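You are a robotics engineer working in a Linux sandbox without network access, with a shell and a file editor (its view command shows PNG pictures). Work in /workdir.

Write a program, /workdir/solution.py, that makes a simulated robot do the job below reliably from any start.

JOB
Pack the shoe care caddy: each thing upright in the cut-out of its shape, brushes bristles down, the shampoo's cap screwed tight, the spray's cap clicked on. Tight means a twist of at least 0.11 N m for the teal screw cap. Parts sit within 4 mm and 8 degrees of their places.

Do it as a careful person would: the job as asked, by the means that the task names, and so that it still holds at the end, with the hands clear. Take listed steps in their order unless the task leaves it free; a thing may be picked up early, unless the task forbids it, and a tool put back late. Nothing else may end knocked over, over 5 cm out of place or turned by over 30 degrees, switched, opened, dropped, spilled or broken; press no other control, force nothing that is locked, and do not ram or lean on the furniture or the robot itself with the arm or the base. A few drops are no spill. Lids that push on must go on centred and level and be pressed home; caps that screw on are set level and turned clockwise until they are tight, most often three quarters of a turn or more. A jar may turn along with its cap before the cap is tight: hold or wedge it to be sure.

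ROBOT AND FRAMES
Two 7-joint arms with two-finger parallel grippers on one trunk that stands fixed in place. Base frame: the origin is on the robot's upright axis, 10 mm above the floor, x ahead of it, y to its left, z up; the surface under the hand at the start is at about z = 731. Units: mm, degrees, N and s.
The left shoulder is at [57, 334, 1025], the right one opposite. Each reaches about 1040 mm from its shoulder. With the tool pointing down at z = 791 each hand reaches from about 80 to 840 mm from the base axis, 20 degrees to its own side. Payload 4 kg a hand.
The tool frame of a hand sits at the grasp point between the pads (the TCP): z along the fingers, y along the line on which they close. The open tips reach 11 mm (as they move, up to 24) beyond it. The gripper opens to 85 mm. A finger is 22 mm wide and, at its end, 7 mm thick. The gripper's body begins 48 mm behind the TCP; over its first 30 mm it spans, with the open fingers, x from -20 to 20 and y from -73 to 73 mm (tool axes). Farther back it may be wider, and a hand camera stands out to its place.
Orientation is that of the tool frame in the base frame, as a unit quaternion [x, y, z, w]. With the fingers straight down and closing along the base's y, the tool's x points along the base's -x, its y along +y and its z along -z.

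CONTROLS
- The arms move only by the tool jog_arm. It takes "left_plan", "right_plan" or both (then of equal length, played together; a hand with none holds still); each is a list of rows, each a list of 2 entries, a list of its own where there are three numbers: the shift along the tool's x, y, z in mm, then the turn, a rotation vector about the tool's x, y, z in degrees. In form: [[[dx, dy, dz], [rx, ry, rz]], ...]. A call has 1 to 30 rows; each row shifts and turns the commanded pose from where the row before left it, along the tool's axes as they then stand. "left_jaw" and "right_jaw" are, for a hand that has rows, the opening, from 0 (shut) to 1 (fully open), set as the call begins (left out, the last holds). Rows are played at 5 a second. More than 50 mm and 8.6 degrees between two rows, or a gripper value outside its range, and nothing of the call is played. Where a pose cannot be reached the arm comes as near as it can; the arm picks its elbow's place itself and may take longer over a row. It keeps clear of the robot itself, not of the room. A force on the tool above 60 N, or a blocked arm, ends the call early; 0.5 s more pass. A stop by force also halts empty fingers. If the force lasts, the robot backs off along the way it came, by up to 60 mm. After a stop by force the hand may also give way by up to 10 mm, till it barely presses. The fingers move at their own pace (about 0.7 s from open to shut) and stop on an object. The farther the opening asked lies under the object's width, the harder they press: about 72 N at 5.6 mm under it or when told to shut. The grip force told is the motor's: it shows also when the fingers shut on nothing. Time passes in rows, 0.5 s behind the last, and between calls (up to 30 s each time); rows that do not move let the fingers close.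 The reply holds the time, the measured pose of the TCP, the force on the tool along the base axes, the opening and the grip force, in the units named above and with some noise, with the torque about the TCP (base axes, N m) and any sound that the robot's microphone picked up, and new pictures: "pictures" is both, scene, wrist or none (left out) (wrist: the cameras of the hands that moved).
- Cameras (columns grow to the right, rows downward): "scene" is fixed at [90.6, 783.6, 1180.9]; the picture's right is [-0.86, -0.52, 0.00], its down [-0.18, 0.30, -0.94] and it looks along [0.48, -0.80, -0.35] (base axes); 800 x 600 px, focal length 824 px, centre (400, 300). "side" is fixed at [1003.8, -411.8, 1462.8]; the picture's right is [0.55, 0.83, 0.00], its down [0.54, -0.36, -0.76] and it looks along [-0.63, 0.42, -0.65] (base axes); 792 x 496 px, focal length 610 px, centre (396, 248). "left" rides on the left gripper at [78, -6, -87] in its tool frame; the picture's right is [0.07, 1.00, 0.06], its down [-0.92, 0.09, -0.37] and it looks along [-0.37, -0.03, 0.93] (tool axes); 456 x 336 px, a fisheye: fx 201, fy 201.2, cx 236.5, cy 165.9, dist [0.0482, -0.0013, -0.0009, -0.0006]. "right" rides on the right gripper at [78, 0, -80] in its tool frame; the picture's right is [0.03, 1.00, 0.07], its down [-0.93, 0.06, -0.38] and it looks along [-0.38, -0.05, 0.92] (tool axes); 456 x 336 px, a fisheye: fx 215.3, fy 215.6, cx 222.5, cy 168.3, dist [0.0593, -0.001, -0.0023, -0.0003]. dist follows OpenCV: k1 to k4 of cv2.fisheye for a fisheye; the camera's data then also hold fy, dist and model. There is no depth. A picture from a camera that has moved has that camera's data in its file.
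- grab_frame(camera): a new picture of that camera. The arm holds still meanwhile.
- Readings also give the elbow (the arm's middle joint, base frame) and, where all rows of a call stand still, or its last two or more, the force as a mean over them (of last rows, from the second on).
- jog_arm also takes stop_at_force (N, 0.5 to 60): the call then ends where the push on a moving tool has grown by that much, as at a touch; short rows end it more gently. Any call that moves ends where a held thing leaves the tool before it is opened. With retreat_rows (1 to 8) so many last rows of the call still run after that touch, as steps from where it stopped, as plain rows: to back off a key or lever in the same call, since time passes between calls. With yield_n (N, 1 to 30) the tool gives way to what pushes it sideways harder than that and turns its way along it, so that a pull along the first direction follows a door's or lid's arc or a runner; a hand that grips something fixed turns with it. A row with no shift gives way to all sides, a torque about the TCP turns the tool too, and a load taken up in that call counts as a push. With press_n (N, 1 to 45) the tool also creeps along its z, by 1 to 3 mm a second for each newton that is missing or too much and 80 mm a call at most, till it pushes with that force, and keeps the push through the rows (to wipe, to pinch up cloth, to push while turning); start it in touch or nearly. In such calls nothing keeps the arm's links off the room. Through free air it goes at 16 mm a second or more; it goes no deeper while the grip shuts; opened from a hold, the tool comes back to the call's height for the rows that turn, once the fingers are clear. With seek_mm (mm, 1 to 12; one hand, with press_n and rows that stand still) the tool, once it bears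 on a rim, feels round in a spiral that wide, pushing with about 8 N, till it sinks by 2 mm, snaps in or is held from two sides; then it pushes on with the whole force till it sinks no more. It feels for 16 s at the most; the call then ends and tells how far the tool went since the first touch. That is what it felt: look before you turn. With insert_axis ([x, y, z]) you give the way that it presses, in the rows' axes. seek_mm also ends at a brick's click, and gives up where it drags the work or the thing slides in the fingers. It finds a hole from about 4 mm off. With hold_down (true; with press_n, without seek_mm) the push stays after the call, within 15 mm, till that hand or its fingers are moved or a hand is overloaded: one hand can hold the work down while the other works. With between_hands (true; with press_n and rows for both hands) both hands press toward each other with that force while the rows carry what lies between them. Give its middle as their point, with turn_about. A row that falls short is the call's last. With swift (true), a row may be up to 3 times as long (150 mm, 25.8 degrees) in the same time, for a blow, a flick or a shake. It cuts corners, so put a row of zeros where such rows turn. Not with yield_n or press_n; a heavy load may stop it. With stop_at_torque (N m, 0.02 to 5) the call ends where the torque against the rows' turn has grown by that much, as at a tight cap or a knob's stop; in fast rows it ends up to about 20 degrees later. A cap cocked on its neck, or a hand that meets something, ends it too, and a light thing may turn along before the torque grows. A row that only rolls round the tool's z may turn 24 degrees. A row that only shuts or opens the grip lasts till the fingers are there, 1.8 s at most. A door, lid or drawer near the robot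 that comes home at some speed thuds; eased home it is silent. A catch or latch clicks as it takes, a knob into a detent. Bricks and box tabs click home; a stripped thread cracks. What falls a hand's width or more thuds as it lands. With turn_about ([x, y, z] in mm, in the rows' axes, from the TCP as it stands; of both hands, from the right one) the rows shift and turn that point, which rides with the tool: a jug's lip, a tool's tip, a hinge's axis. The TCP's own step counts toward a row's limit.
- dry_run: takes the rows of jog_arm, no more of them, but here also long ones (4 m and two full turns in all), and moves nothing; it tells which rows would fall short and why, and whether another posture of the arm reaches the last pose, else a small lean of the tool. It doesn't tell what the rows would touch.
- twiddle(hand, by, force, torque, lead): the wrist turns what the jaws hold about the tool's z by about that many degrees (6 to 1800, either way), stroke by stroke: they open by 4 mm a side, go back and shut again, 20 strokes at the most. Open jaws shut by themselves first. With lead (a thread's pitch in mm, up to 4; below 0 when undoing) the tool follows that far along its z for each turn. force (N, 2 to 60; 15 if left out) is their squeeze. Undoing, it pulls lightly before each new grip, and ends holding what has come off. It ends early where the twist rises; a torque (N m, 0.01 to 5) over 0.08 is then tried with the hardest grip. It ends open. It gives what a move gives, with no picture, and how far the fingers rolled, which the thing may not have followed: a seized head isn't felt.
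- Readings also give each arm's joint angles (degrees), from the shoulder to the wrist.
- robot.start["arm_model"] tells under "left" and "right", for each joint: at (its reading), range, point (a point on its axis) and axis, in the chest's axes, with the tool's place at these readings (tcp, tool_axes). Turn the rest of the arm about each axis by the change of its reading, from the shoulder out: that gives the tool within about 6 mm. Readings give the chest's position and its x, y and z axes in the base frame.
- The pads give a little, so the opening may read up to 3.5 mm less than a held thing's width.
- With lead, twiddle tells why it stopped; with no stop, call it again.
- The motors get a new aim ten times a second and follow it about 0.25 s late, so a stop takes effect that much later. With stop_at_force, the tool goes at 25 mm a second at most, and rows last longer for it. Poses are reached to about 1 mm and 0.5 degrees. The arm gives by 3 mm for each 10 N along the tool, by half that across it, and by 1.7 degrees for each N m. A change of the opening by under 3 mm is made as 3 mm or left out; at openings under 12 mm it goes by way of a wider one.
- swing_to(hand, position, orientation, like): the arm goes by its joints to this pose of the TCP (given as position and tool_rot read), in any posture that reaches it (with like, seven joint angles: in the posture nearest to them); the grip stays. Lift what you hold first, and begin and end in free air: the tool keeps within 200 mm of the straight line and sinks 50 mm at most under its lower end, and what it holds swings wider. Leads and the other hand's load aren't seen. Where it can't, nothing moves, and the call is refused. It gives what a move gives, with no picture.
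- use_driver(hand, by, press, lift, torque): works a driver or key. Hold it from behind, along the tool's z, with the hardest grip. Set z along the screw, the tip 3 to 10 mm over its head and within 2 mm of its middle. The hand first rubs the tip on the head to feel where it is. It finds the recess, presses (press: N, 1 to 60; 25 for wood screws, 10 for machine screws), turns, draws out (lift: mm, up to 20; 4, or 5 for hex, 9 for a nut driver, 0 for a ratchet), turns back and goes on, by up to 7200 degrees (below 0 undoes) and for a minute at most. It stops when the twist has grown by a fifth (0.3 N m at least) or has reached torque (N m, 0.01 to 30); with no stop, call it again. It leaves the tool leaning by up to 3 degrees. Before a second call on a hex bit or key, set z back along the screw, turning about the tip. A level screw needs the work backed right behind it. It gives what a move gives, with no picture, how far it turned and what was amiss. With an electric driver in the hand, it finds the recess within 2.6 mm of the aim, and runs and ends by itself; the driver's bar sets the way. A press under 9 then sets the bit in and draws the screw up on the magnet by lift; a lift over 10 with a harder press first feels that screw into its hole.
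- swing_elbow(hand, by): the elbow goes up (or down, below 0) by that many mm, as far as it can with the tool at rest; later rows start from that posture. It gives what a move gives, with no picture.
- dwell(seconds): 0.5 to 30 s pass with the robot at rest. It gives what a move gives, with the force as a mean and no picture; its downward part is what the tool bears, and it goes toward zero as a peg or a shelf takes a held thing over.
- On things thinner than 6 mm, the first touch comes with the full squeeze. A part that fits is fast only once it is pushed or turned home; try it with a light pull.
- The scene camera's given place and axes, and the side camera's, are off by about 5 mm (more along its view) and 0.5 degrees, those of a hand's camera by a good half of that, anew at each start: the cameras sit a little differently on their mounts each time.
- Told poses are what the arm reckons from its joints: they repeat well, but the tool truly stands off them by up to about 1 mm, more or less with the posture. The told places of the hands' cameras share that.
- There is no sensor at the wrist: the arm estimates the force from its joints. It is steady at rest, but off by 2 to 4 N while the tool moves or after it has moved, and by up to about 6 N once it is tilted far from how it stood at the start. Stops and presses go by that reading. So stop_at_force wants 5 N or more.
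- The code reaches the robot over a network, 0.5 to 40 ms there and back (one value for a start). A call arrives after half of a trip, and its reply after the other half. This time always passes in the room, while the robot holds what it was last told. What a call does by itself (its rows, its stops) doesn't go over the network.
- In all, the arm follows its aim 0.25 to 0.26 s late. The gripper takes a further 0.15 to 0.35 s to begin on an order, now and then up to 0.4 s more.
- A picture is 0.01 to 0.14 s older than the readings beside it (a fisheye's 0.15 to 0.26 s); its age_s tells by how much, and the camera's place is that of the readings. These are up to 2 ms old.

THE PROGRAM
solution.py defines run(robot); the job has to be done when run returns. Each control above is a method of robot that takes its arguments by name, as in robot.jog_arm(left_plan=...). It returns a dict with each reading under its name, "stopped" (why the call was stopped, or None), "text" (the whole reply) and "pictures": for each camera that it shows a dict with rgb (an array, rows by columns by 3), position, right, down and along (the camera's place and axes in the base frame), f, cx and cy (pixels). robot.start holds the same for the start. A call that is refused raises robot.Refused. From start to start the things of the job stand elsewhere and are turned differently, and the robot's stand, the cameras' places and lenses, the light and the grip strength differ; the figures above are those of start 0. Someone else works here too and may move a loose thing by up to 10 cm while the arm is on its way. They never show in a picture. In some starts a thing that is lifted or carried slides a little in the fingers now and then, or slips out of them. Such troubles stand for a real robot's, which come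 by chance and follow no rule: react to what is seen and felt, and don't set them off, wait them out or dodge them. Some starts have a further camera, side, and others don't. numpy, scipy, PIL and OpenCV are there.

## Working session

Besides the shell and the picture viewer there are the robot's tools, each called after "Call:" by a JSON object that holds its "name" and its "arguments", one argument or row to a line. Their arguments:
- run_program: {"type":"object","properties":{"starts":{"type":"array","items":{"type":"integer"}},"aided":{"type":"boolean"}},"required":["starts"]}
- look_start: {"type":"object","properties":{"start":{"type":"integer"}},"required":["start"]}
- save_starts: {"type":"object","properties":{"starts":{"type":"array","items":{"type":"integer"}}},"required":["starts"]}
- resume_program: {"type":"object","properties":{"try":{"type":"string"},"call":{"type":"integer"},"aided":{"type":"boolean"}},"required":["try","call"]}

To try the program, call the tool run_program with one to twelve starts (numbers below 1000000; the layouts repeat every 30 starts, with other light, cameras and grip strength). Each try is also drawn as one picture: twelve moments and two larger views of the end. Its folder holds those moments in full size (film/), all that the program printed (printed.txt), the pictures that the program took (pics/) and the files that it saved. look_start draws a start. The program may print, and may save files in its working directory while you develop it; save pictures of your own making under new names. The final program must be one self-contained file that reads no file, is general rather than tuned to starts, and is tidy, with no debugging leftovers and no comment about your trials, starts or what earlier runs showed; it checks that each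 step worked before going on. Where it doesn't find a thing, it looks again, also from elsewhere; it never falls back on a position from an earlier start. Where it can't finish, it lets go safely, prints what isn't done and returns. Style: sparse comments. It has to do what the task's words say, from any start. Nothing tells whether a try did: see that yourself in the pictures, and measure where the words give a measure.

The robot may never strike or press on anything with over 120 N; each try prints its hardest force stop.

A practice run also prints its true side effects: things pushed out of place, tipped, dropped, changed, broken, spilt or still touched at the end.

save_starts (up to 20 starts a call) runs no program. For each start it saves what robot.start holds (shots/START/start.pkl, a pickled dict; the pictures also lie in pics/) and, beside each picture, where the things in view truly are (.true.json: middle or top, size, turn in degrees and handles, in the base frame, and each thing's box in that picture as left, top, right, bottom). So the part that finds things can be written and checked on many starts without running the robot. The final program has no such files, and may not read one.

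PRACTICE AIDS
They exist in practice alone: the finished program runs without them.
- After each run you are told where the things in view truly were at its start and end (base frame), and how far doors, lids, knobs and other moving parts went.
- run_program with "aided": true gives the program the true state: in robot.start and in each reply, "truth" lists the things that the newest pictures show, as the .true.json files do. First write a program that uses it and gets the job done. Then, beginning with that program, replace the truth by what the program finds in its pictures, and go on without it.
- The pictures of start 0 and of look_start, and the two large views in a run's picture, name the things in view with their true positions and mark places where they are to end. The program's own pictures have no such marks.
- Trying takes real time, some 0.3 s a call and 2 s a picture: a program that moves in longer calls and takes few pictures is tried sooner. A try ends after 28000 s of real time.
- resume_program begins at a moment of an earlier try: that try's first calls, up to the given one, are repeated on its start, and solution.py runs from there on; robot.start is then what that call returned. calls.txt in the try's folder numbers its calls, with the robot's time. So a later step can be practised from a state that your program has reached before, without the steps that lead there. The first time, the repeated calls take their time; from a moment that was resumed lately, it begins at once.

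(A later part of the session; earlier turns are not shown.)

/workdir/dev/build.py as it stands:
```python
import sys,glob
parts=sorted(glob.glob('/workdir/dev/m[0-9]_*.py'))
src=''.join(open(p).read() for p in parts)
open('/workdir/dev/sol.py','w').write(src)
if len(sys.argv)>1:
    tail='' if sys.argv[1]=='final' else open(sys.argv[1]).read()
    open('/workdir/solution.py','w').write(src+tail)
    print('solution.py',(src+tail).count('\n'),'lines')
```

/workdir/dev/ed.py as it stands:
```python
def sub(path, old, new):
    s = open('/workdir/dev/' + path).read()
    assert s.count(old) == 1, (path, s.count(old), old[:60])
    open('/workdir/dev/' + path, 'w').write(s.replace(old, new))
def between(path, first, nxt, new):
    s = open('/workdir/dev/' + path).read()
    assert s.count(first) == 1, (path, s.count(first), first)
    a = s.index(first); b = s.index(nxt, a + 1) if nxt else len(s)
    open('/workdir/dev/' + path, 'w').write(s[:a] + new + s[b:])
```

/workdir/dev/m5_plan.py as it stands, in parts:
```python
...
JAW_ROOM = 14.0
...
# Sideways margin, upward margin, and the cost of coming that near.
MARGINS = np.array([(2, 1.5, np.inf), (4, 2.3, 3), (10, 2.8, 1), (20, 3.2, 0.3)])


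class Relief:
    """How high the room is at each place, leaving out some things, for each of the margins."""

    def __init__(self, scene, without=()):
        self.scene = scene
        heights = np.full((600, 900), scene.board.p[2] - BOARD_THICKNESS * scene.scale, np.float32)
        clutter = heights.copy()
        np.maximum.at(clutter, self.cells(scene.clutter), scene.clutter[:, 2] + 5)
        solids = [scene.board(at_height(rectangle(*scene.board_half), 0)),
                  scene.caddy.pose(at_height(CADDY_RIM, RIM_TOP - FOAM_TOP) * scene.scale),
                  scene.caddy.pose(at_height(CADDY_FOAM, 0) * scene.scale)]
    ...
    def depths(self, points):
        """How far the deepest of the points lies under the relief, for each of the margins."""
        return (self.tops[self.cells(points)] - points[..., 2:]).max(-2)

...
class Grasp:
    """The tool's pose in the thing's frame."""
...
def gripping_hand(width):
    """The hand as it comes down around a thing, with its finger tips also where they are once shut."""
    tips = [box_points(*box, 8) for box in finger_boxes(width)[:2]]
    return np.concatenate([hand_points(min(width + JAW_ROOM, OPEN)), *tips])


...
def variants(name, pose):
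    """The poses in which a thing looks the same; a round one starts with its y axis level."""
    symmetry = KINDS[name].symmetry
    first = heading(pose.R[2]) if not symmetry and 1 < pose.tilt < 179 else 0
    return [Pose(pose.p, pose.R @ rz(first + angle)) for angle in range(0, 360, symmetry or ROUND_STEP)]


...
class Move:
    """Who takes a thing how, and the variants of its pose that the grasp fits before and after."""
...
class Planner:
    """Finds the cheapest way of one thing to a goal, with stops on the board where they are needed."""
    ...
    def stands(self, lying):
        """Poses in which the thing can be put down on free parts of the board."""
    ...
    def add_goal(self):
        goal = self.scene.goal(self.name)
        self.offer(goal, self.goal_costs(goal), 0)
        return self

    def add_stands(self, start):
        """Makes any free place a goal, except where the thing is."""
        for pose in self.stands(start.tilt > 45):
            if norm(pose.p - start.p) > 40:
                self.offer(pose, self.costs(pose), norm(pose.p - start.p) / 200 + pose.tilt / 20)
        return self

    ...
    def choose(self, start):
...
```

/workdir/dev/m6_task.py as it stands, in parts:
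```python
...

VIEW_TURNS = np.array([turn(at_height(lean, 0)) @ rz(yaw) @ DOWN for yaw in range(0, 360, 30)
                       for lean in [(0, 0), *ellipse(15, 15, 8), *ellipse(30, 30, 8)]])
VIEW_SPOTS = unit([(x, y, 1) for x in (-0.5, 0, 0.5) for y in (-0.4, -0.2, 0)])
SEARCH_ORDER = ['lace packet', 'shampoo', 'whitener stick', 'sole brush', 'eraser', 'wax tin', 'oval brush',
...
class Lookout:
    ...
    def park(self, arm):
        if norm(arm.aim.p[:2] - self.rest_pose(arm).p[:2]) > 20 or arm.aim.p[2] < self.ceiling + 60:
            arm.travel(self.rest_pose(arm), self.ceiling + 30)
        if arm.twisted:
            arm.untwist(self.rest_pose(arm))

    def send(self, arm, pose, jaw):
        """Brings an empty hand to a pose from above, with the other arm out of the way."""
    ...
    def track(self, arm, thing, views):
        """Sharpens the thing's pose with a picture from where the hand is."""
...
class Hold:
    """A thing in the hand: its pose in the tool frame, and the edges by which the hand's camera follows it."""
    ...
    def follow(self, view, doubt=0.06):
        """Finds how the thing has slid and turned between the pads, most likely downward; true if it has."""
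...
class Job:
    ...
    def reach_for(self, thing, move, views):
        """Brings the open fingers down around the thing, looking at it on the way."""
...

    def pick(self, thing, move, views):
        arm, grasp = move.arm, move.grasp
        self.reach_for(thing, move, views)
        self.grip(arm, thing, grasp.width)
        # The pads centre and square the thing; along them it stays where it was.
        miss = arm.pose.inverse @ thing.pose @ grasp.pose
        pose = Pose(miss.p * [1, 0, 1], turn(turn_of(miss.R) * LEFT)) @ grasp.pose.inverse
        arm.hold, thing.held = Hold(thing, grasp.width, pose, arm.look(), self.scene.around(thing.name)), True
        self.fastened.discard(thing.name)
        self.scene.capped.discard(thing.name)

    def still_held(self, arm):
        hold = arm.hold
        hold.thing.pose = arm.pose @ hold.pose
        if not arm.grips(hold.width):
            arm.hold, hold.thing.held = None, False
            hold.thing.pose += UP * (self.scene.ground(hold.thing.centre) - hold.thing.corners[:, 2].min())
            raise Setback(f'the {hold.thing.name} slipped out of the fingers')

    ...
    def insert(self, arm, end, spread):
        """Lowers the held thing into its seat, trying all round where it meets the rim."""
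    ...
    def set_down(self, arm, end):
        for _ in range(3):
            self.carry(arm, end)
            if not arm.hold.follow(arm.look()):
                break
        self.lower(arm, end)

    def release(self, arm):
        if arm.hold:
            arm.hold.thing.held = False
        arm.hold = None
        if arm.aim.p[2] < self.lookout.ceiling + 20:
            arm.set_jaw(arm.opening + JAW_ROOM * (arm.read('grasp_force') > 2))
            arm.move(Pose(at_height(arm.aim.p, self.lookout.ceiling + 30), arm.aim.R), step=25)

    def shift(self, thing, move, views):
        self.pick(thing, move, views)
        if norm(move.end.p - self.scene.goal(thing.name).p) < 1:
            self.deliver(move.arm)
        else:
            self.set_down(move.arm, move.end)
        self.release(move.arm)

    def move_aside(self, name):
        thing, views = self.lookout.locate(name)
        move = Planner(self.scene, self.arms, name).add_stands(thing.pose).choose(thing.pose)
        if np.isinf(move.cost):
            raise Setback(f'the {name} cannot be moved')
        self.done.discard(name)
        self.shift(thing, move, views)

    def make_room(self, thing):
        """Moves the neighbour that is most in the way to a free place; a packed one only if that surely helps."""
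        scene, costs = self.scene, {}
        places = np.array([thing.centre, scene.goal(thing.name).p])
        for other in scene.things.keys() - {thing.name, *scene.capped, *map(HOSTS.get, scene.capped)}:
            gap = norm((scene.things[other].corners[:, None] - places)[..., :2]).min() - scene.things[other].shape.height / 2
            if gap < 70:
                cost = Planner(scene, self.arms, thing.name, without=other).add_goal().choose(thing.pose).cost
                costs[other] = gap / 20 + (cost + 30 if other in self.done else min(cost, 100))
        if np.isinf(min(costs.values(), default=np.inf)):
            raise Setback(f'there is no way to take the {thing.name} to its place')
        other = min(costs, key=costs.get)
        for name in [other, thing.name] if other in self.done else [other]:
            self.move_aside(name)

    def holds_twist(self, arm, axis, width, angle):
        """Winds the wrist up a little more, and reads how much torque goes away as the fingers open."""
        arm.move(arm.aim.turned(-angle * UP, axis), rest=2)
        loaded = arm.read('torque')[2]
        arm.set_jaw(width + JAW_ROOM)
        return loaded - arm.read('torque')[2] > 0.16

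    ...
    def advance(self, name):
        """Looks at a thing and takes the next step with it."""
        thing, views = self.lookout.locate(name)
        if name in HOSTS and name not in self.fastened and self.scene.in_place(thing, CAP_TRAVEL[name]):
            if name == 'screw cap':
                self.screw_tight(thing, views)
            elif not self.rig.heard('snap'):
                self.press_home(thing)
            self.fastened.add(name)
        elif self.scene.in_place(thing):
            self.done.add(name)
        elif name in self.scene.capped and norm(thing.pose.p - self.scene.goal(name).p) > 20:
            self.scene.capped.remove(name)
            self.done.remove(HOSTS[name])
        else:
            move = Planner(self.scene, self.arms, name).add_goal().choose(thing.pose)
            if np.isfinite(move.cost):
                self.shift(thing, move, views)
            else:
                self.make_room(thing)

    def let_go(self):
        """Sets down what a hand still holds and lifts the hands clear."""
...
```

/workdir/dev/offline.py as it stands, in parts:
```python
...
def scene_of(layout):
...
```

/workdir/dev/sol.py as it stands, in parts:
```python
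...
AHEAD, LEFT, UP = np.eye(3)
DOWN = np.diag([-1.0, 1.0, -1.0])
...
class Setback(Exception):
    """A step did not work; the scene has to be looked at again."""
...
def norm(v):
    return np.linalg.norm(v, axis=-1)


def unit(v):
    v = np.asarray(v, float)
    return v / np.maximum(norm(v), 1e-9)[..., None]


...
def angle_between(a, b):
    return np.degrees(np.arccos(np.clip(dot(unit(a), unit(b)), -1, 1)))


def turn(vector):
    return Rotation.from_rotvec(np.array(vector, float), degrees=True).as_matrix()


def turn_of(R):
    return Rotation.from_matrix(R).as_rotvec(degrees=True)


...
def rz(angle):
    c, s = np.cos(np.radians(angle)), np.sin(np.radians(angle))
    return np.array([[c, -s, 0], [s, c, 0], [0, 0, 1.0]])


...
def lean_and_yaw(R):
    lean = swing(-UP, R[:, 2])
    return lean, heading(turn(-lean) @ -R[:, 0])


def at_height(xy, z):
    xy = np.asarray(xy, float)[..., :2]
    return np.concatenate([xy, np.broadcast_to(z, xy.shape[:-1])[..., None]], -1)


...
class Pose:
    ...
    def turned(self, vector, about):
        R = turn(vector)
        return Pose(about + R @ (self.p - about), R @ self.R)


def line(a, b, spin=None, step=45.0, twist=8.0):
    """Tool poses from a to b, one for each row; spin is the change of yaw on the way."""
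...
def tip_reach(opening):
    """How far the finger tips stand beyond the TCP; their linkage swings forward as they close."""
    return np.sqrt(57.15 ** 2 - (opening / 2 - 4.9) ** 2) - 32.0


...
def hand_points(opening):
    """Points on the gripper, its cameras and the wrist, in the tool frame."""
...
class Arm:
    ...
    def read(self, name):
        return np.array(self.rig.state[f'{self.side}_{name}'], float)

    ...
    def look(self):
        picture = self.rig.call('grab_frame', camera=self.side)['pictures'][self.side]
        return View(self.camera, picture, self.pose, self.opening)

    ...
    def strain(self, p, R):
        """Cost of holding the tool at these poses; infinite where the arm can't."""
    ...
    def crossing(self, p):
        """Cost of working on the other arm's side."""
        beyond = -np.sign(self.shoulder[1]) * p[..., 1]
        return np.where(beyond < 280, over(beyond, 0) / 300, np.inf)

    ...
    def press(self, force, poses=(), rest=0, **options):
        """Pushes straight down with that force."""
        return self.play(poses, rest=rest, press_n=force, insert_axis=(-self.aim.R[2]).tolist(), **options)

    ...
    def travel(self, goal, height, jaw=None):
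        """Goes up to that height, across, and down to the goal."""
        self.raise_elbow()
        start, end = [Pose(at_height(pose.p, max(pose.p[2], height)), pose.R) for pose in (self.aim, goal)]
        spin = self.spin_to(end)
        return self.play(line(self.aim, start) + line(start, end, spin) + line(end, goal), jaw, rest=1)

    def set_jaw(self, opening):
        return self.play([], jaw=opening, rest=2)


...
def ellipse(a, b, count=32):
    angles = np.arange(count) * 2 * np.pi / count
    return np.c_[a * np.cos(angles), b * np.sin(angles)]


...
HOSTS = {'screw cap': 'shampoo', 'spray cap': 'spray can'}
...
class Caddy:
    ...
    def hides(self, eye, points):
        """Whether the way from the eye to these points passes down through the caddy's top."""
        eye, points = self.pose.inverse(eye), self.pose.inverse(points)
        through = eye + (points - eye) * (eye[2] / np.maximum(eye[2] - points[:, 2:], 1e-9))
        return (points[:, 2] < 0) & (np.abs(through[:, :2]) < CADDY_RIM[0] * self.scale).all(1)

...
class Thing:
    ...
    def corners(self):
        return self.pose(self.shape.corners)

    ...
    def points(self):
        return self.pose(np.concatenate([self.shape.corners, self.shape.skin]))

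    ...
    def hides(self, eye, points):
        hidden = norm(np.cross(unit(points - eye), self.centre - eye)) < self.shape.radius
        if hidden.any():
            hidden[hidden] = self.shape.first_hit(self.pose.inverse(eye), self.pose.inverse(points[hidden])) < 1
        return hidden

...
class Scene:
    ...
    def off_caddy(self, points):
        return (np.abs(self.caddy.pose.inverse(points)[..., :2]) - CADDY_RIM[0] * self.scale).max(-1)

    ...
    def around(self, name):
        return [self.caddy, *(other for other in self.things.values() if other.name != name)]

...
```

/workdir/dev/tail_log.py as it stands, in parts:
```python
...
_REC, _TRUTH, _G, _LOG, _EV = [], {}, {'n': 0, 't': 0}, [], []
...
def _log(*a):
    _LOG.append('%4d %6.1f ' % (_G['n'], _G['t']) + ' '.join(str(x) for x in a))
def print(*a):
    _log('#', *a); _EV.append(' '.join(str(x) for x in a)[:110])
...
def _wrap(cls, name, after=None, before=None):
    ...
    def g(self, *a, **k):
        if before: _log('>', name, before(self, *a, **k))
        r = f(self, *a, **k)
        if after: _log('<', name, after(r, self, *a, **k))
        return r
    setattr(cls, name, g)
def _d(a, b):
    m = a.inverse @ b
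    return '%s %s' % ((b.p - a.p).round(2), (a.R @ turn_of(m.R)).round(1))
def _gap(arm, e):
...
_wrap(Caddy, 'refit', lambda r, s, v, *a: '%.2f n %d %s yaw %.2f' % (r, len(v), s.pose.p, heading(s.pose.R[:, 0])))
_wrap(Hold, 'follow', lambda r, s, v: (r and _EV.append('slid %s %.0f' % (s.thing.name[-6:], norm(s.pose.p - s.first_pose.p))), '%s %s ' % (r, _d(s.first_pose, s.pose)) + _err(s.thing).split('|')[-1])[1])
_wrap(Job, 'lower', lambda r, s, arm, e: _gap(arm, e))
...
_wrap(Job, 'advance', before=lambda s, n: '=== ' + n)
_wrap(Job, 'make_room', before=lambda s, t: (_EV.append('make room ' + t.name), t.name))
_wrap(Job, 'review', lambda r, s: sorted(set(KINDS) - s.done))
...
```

```bash
cd /workdir/dev; python - <<'EOF'
from ed import *
sub('tail_log.py',"""        if before: _log('>', name, before(self, *a, **k))
        r = f(self, *a, **k)
        if after: _log('<', name, after(r, self, *a, **k))
""","""        try:
            if before: _log('>', name, before(self, *a, **k))
        except Exception as e: _log('logger', name, e)
        r = f(self, *a, **k)
        try:
            if after: _log('<', name, after(r, self, *a, **k))
        except Exception as e: _log('logger', name, e)
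""")
sub('tail_log.py',"_wrap(Hold, 'follow', lambda r, s, v:","_wrap(Hold, 'follow', lambda r, s, v, *a:")
sub('tail_log.py',"_wrap(Job, 'make_room', before=lambda s, t: (_EV.append('make room ' + t.name), t.name))","""for _n in ('make_room', 'pass_over', 'draw_free'):
    _wrap(Job, _n, lambda r, s, t, v, n=_n: (r and _EV.append(n + ' ' + t.name), r), lambda s, t, v: t.name)""")

sub('m5_plan.py','''    def add_stands(self, start):
        """Makes any free place a goal, except where the thing is."""
        for pose in self.stands(start.tilt > 45):
            if norm(pose.p - start.p) > 40:
''','''    def add_stands(self, start, most_tilt=180):
        """Makes any free place a goal, except where the thing is."""
        for pose in self.stands(start.tilt > 45):
            if norm(pose.p - start.p) > 40 and pose.tilt < most_tilt:
''')
sub('m5_plan.py','''

class Relief:''','''TOOL_TURNS = np.array([turn(at_height(lean, 0)) @ rz(yaw) @ DOWN for yaw in range(0, 360, 30)
                       for lean in [(0, 0), *ellipse(15, 15, 8), *ellipse(30, 30, 8)]])


class Relief:''')
s=open('m5_plan.py').read().replace("(20, 3.2, 0.3)])TOOL","(20, 3.2, 0.3)])\nTOOL")
s+='''
    def meeting(self, arms, grasps, twin):
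        """The thing's pose in the air at which two hands can hold it, each leaning toward the other."""
        tools = grasps[0].pose, twin @ grasps[1].pose
        first, second = (tool.R[:, 2] for tool in tools)
        if not 80 < angle_between(first, second) < 110:
            return None
        down, across = unit(first + second), unit(second - first) * np.sign(arms[0].shoulder[1])
        pose = Pose(np.array([480, 0, self.scene.board.p[2] + 230]), np.array([np.cross(down, across), across, -down]))
        if any(np.isinf(arm.strain(pose(tool.p), pose.R @ tool.R)) for arm, tool in zip(arms, tools)):
            return None
        hands = [tool(gripping_hand(grasp.width)) for tool, grasp in zip(tools, grasps)]
        return None if cKDTree(hands[0]).count_neighbors(cKDTree(hands[1]), 11) else pose

    def handover(self, start):
        """The moves of a giving and a taking hand that bring the thing to a goal, if there are any."""
        gives = self.costs(start) + self.own[:, None]
        costs = gives.min(2)[:, :, None] + self.onward[::-1, None]
        for index in np.argsort(costs, None)[:np.isfinite(costs).sum()]:
            side, give, take = np.unravel_index(index, costs.shape)
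            arms, grasps = (self.arms[side], self.arms[1 - side]), (self.grasps[give], self.grasps[take])
            for twin in variants(self.name, Pose(np.zeros(3), np.eye(3))):
                if air := self.meeting(arms, grasps, twin):
                    start = variants(self.name, start)[gives[side, give].argmin()]
                    return (Move(0, arms[0], grasps[0], start, air),
                            Move(0, arms[1], grasps[1], air @ twin, self.next[1 - side, take]))
        return None

    def drag(self, thing):
        """The move of shut finger tips on the thing's top that draws it to where it can be gripped, if any does."""
        tops = thing.pose(thing.shape.skin[thing.shape.normals[thing.shape.skin_faces] @ thing.pose.R[2] > 0.9])
        tops = sorted(tops[~thing.hides(thing.centre + 900 * UP, tops)], key=lambda top: norm((top - thing.centre)[:2]))
        snags, tips, moves = (self.relief.depths(thing.points[:, None] + 4 * UP)[:, 0] > 0).mean(), [], []

        def hand_cost(arm, tool):
            return arm.strain(tool.p, tool.R) + arm.crossing(tool.p) + self.relief.cost(tool(hand_points(0)))

        for arm, top, R in product(self.arms, tops[:12], TOOL_TURNS):
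            tool = Pose(top - R[:, 2] * tip_reach(0), R)
            tips.append((hand_cost(arm, tool) + (180 - tool.tilt) / 15 + norm((top - thing.centre)[:2]) / 6, arm, tool))
        tips = sorted(tips, key=lambda tip: tip[0])[:20]
        for distance, way in product((20, 40, 60, 80, 110), at_height(ellipse(1, 1, 24), 0)):
            swept = thing.points + np.linspace(0, distance, 8)[:, None, None] * way
            if tips and (self.relief.depths(swept[..., None, :] + 4 * UP)[..., 0] > 0).mean(1).max() < snags + 0.08:
                end = thing.pose + distance * way
                grip = (self.costs(end) + self.own[:, None]).min() + distance / 40
                moves += [Move(cost + grip + hand_cost(arm, tool + distance * way), arm,
                               Grasp(thing.pose.inverse @ tool, 0.0, 0), thing.pose, end) for cost, arm, tool in tips]
        return min((move for move in moves if np.isfinite(move.cost)), key=lambda move: move.cost, default=None)
'''
open('m5_plan.py','w').write(s)
between('m6_task.py','VIEW_TURNS = ','VIEW_SPOTS = ','')
s=open('m6_task.py').read().replace('VIEW_TURNS','TOOL_TURNS'); open('m6_task.py','w').write(s)

between('m6_task.py','    def pick(self, thing, move, views):','    def still_held(','''    def take_hold(self, arm, thing, grasp):
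        self.grip(arm, thing, grasp.width)
        # The pads centre and square the thing; along them it stays where it was.
        miss = arm.pose.inverse @ thing.pose @ grasp.pose
        pose = Pose(miss.p * [1, 0, 1], turn(turn_of(miss.R) * LEFT)) @ grasp.pose.inverse
        arm.hold, thing.held = Hold(thing, grasp.width, pose, arm.look(), self.scene.around(thing.name)), True

    def pick(self, thing, move, views):
        self.reach_for(thing, move, views)
        self.take_hold(move.arm, thing, move.grasp)
        self.fastened.discard(thing.name)
        self.scene.capped.discard(thing.name)

''')
between('m6_task.py','    def make_room(self, thing):','    def holds_twist(','''    def bring_on(self, thing, views):
        """Takes the thing to its place, or to a stop on the way there."""
        move = Planner(self.scene, self.arms, thing.name).add_goal().choose(thing.pose)
        if np.isfinite(move.cost):
            self.shift(thing, move, views)
        return np.isfinite(move.cost)

    def withdraw(self, arm):
        arm.hold = None
        arm.set_jaw(arm.opening + JAW_ROOM)
        arm.move(arm.aim + -90 * arm.aim.R[:, 2], step=20)
        self.lookout.park(arm)

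    def pass_over(self, thing, views):
        """Rights a thing that one hand cannot, by passing it to the other."""
        planner = Planner(self.scene, self.arms, thing.name).add_stands(thing.pose, thing.pose.tilt - 40)
        if not (moves := planner.handover(thing.pose)):
            return False
        give, take = moves
        self.pick(thing, give, views)
        for _ in range(2):
            give.arm.travel(give.end @ give.arm.hold.pose.inverse, give.end.p[2])
            self.still_held(give.arm)
            give.arm.hold.follow(give.arm.look())
        thing.pose = thing.pose @ give.end.inverse @ take.start
        goal = thing.pose @ take.grasp.pose
        try:
            take.arm.travel(goal + -70 * goal.R[:, 2], 0, take.grasp.width + JAW_ROOM)
            take.arm.move(goal, step=5, rest=1, stop_at_force=7)
            if norm(take.arm.pose.p - goal.p) > 4:
                raise Setback(f'the other hand did not get to the {thing.name}')
            self.take_hold(take.arm, thing, take.grasp)
            take.arm.hold.origin = take.end
        finally:
            self.withdraw(give.arm if take.arm.hold else take.arm)
        self.set_down(take.arm, take.end)
        self.release(take.arm)
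        return True

    def make_room(self, thing, _):
        """Moves the neighbour that is most in the way to a free place; a packed one only if that surely helps."""
        scene, costs = self.scene, {}
        places = np.array([thing.centre, scene.goal(thing.name).p])
        for name in sorted(scene.things.keys() - {thing.name, *scene.capped, *map(HOSTS.get, scene.capped)}):
            other = scene.things[name]
            if (gap := norm((other.corners[:, None] - places)[..., :2]).min() - other.shape.height / 2) < 70:
                cost = Planner(scene, self.arms, thing.name, without=name).add_goal().choose(thing.pose).cost
                if np.isfinite(cost) or gap < 25 and name not in self.done:
                    costs[name] = gap / 20 + min(cost, 100) + 30 * (name in self.done)
        if name := min(costs, key=costs.get, default=None):
            for moved in [name, thing.name] if name in self.done else [name]:
                self.move_aside(moved)
        return bool(costs)

    def draw_free(self, thing, views):
        """Draws a low thing out of a corner with the shut finger tips."""
        if self.scene.off_caddy(thing.centre) < 0 or np.ptp(thing.corners[:, 2]) > 48:
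            return False
        if not (move := Planner(self.scene, self.arms, thing.name).drag(thing)):
            return False
        arm, start = move.arm, move.start @ move.grasp.pose
        self.lookout.send(arm, start + 20 * UP, 0)
        self.lookout.track(arm, thing, views)
        if not arm.move(start + -6 * UP, step=1.5, stop_at_force=6)['stopped']:
            raise Setback(f'the fingers did not meet the {thing.name}')
        arm.press(7, line(arm.aim, arm.aim + (move.end.p - move.start.p), step=4), stop_at_force=20)
        self.release(arm)
        return True

''')
sub('m6_task.py','''        else:
            move = Planner(self.scene, self.arms, name).add_goal().choose(thing.pose)
            if np.isfinite(move.cost):
                self.shift(thing, move, views)
            else:
                self.make_room(thing)
''','''        elif not any(step(thing, views) for step in (self.bring_on, self.pass_over, self.make_room, self.draw_free)):
            raise Setback(f'there is no way to take the {name} to its place')
''')
sub('m6_task.py',"arm.set_jaw(arm.opening + JAW_ROOM * (arm.read('grasp_force') > 2))","arm.set_jaw(arm.opening + JAW_ROOM * (arm.read('grasp_force') > 2 and arm.opening > 4))")
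EOF
cd ..; python dev/build.py dev/tail_log.py; export OMP_NUM_THREADS=1 OPENBLAS_NUM_THREADS=1; cat > /tmp/a.py <<'EOF'
import sys; sys.path.insert(0,'/workdir/dev')
from offline import *
sc,rig=scene_of(11); sc.capped=set(); name='oval brush'; th=sc.things[name]
t=time.time(); m=Planner(sc,rig.arms,name).drag(th); print('drag',time.time()-t,m and (m.cost,m.end.p-m.start.p,(m.start@m.grasp.pose).p,lean_and_yaw((m.start@m.grasp.pose).R)))
if m:
    th.pose=m.end; m=Planner(sc,rig.arms,name).add_goal().choose(th.pose); print(m.cost,m.grasp.width)
def show(P,pose):
    t=time.time(); r=P.add_stands(pose,pose.tilt-40).handover(pose)
    print('  %.1fs'%(time.time()-t),r and [(m.arm.side,m.grasp.pose.p.round(),m.grasp.pose.R[:,2].round(2),round(m.grasp.width),round(m.grasp.cost,1),round(m.end.tilt)) for m in r])
show(Planner(sc,rig.arms,name),th.pose)
sc,rig=scene_of(20); sc.capped=set()
for name in ('oval brush','sole brush','eraser','wax tin','screw cap','spray cap','lace packet'):
  th=sc.things[name]; P0=th.pose
  for a in (90,180):
    th.pose=P0; th.pose=P0.turned(a*P0.R[:,0],th.centre); th.pose+=UP*(sc.board.p[2]-th.corners[:,2].min())
    print(name,a,'%.1f'%Planner(sc,rig.arms,name).add_goal().choose(th.pose).cost,end=''); show(Planner(sc,rig.arms,name),th.pose)
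  th.pose=P0
EOF
python /tmp/a.py
```

```text
solution.py 2081 lines
drag 1.9768900871276855 (np.float64(8.971683202966496), array([-51.96, -30.  ,   0.  ]), array([634.15, 360.22, 749.77]), (array([15., -0.,  0.]), np.float64(90.0)))
25.84118567187139 34.9
  0.6s None
oval brush 90 inf  0.8s None
oval brush 180 inf  1.2s [('left', array([-5.,  0., 10.]), array([0.26, 0.  , 0.97]), 34, np.float64(0.5), 137), ('right', array([31., 13., 19.]), array([-0.5 , -0.87, -0.  ]), 39, np.float64(2.0), 90)]
sole brush 90 inf  0.5s [('right', array([ 28., -15.,  19.]), array([-0.26,  0.97, -0.  ]), 39, np.float64(2.0), 56), ('left', array([11.,  0., 41.]), array([-0.71,  0.  , -0.71]), 33, np.float64(0.0), 0)]
sole brush 180 inf  0.9s [('right', array([14.,  0.,  6.]), array([-0.5 ,  0.  ,  0.87]), 33, np.float64(1.5), 98), ('left', array([43.,  0., 50.]), array([-0.71,  0.  , -0.71]), 33, np.float64(3.5), 0)]
eraser 90 inf  1.5s None
eraser 180 35.6  5.2s None
wax tin 90 9.9  1.0s [('left', array([-12.,   0.,  28.]), array([ 1.,  0., -0.]), 57, np.float64(0.0), 45), ('right', array([ 0.,  0., 40.]), array([ 0.,  0., -1.]), 57, np.float64(0.1), 0)]
wax tin 180 22.0  4.0s [('right', array([-9.,  0.,  6.]), array([0.71, 0.  , 0.71]), 56, np.float64(2.0), 90), ('left', array([-8.,  0., 36.]), array([ 0.71,  0.  , -0.71]), 57, np.float64(0.0), 0)]
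screw cap 90 20.0  6.4s None
screw cap 180 28.3  15.5s None
spray cap 90 14.2  1.3s [('right', array([15.,  0., 19.]), array([-1.,  0., -0.]), 42, np.float64(0.0), 45), ('left', array([ 0.,  0., 34.]), array([ 0.,  0., -1.]), 42, np.float64(0.0), 0)]
spray cap 180 25.0  5.1s [('right', array([-0.,  0.,  5.]), array([0., 0., 1.]), 42, np.float64(0.0), 135), ('left', array([15.,  0., 19.]), array([-1.,  0., -0.]), 42, np.float64(0.0), 90)]
lace packet 90 11.4  0.8s None
lace packet 180 20.5  2.0s [('right', array([ 4.,  0., 30.]), array([-0.26,  0.  ,  0.97]), 36, np.float64(0.0), 125), ('left', array([-19.,   0.,  50.]), array([ 0.97,  0.  , -0.26]), 36, np.float64(0.5), 90)]
```

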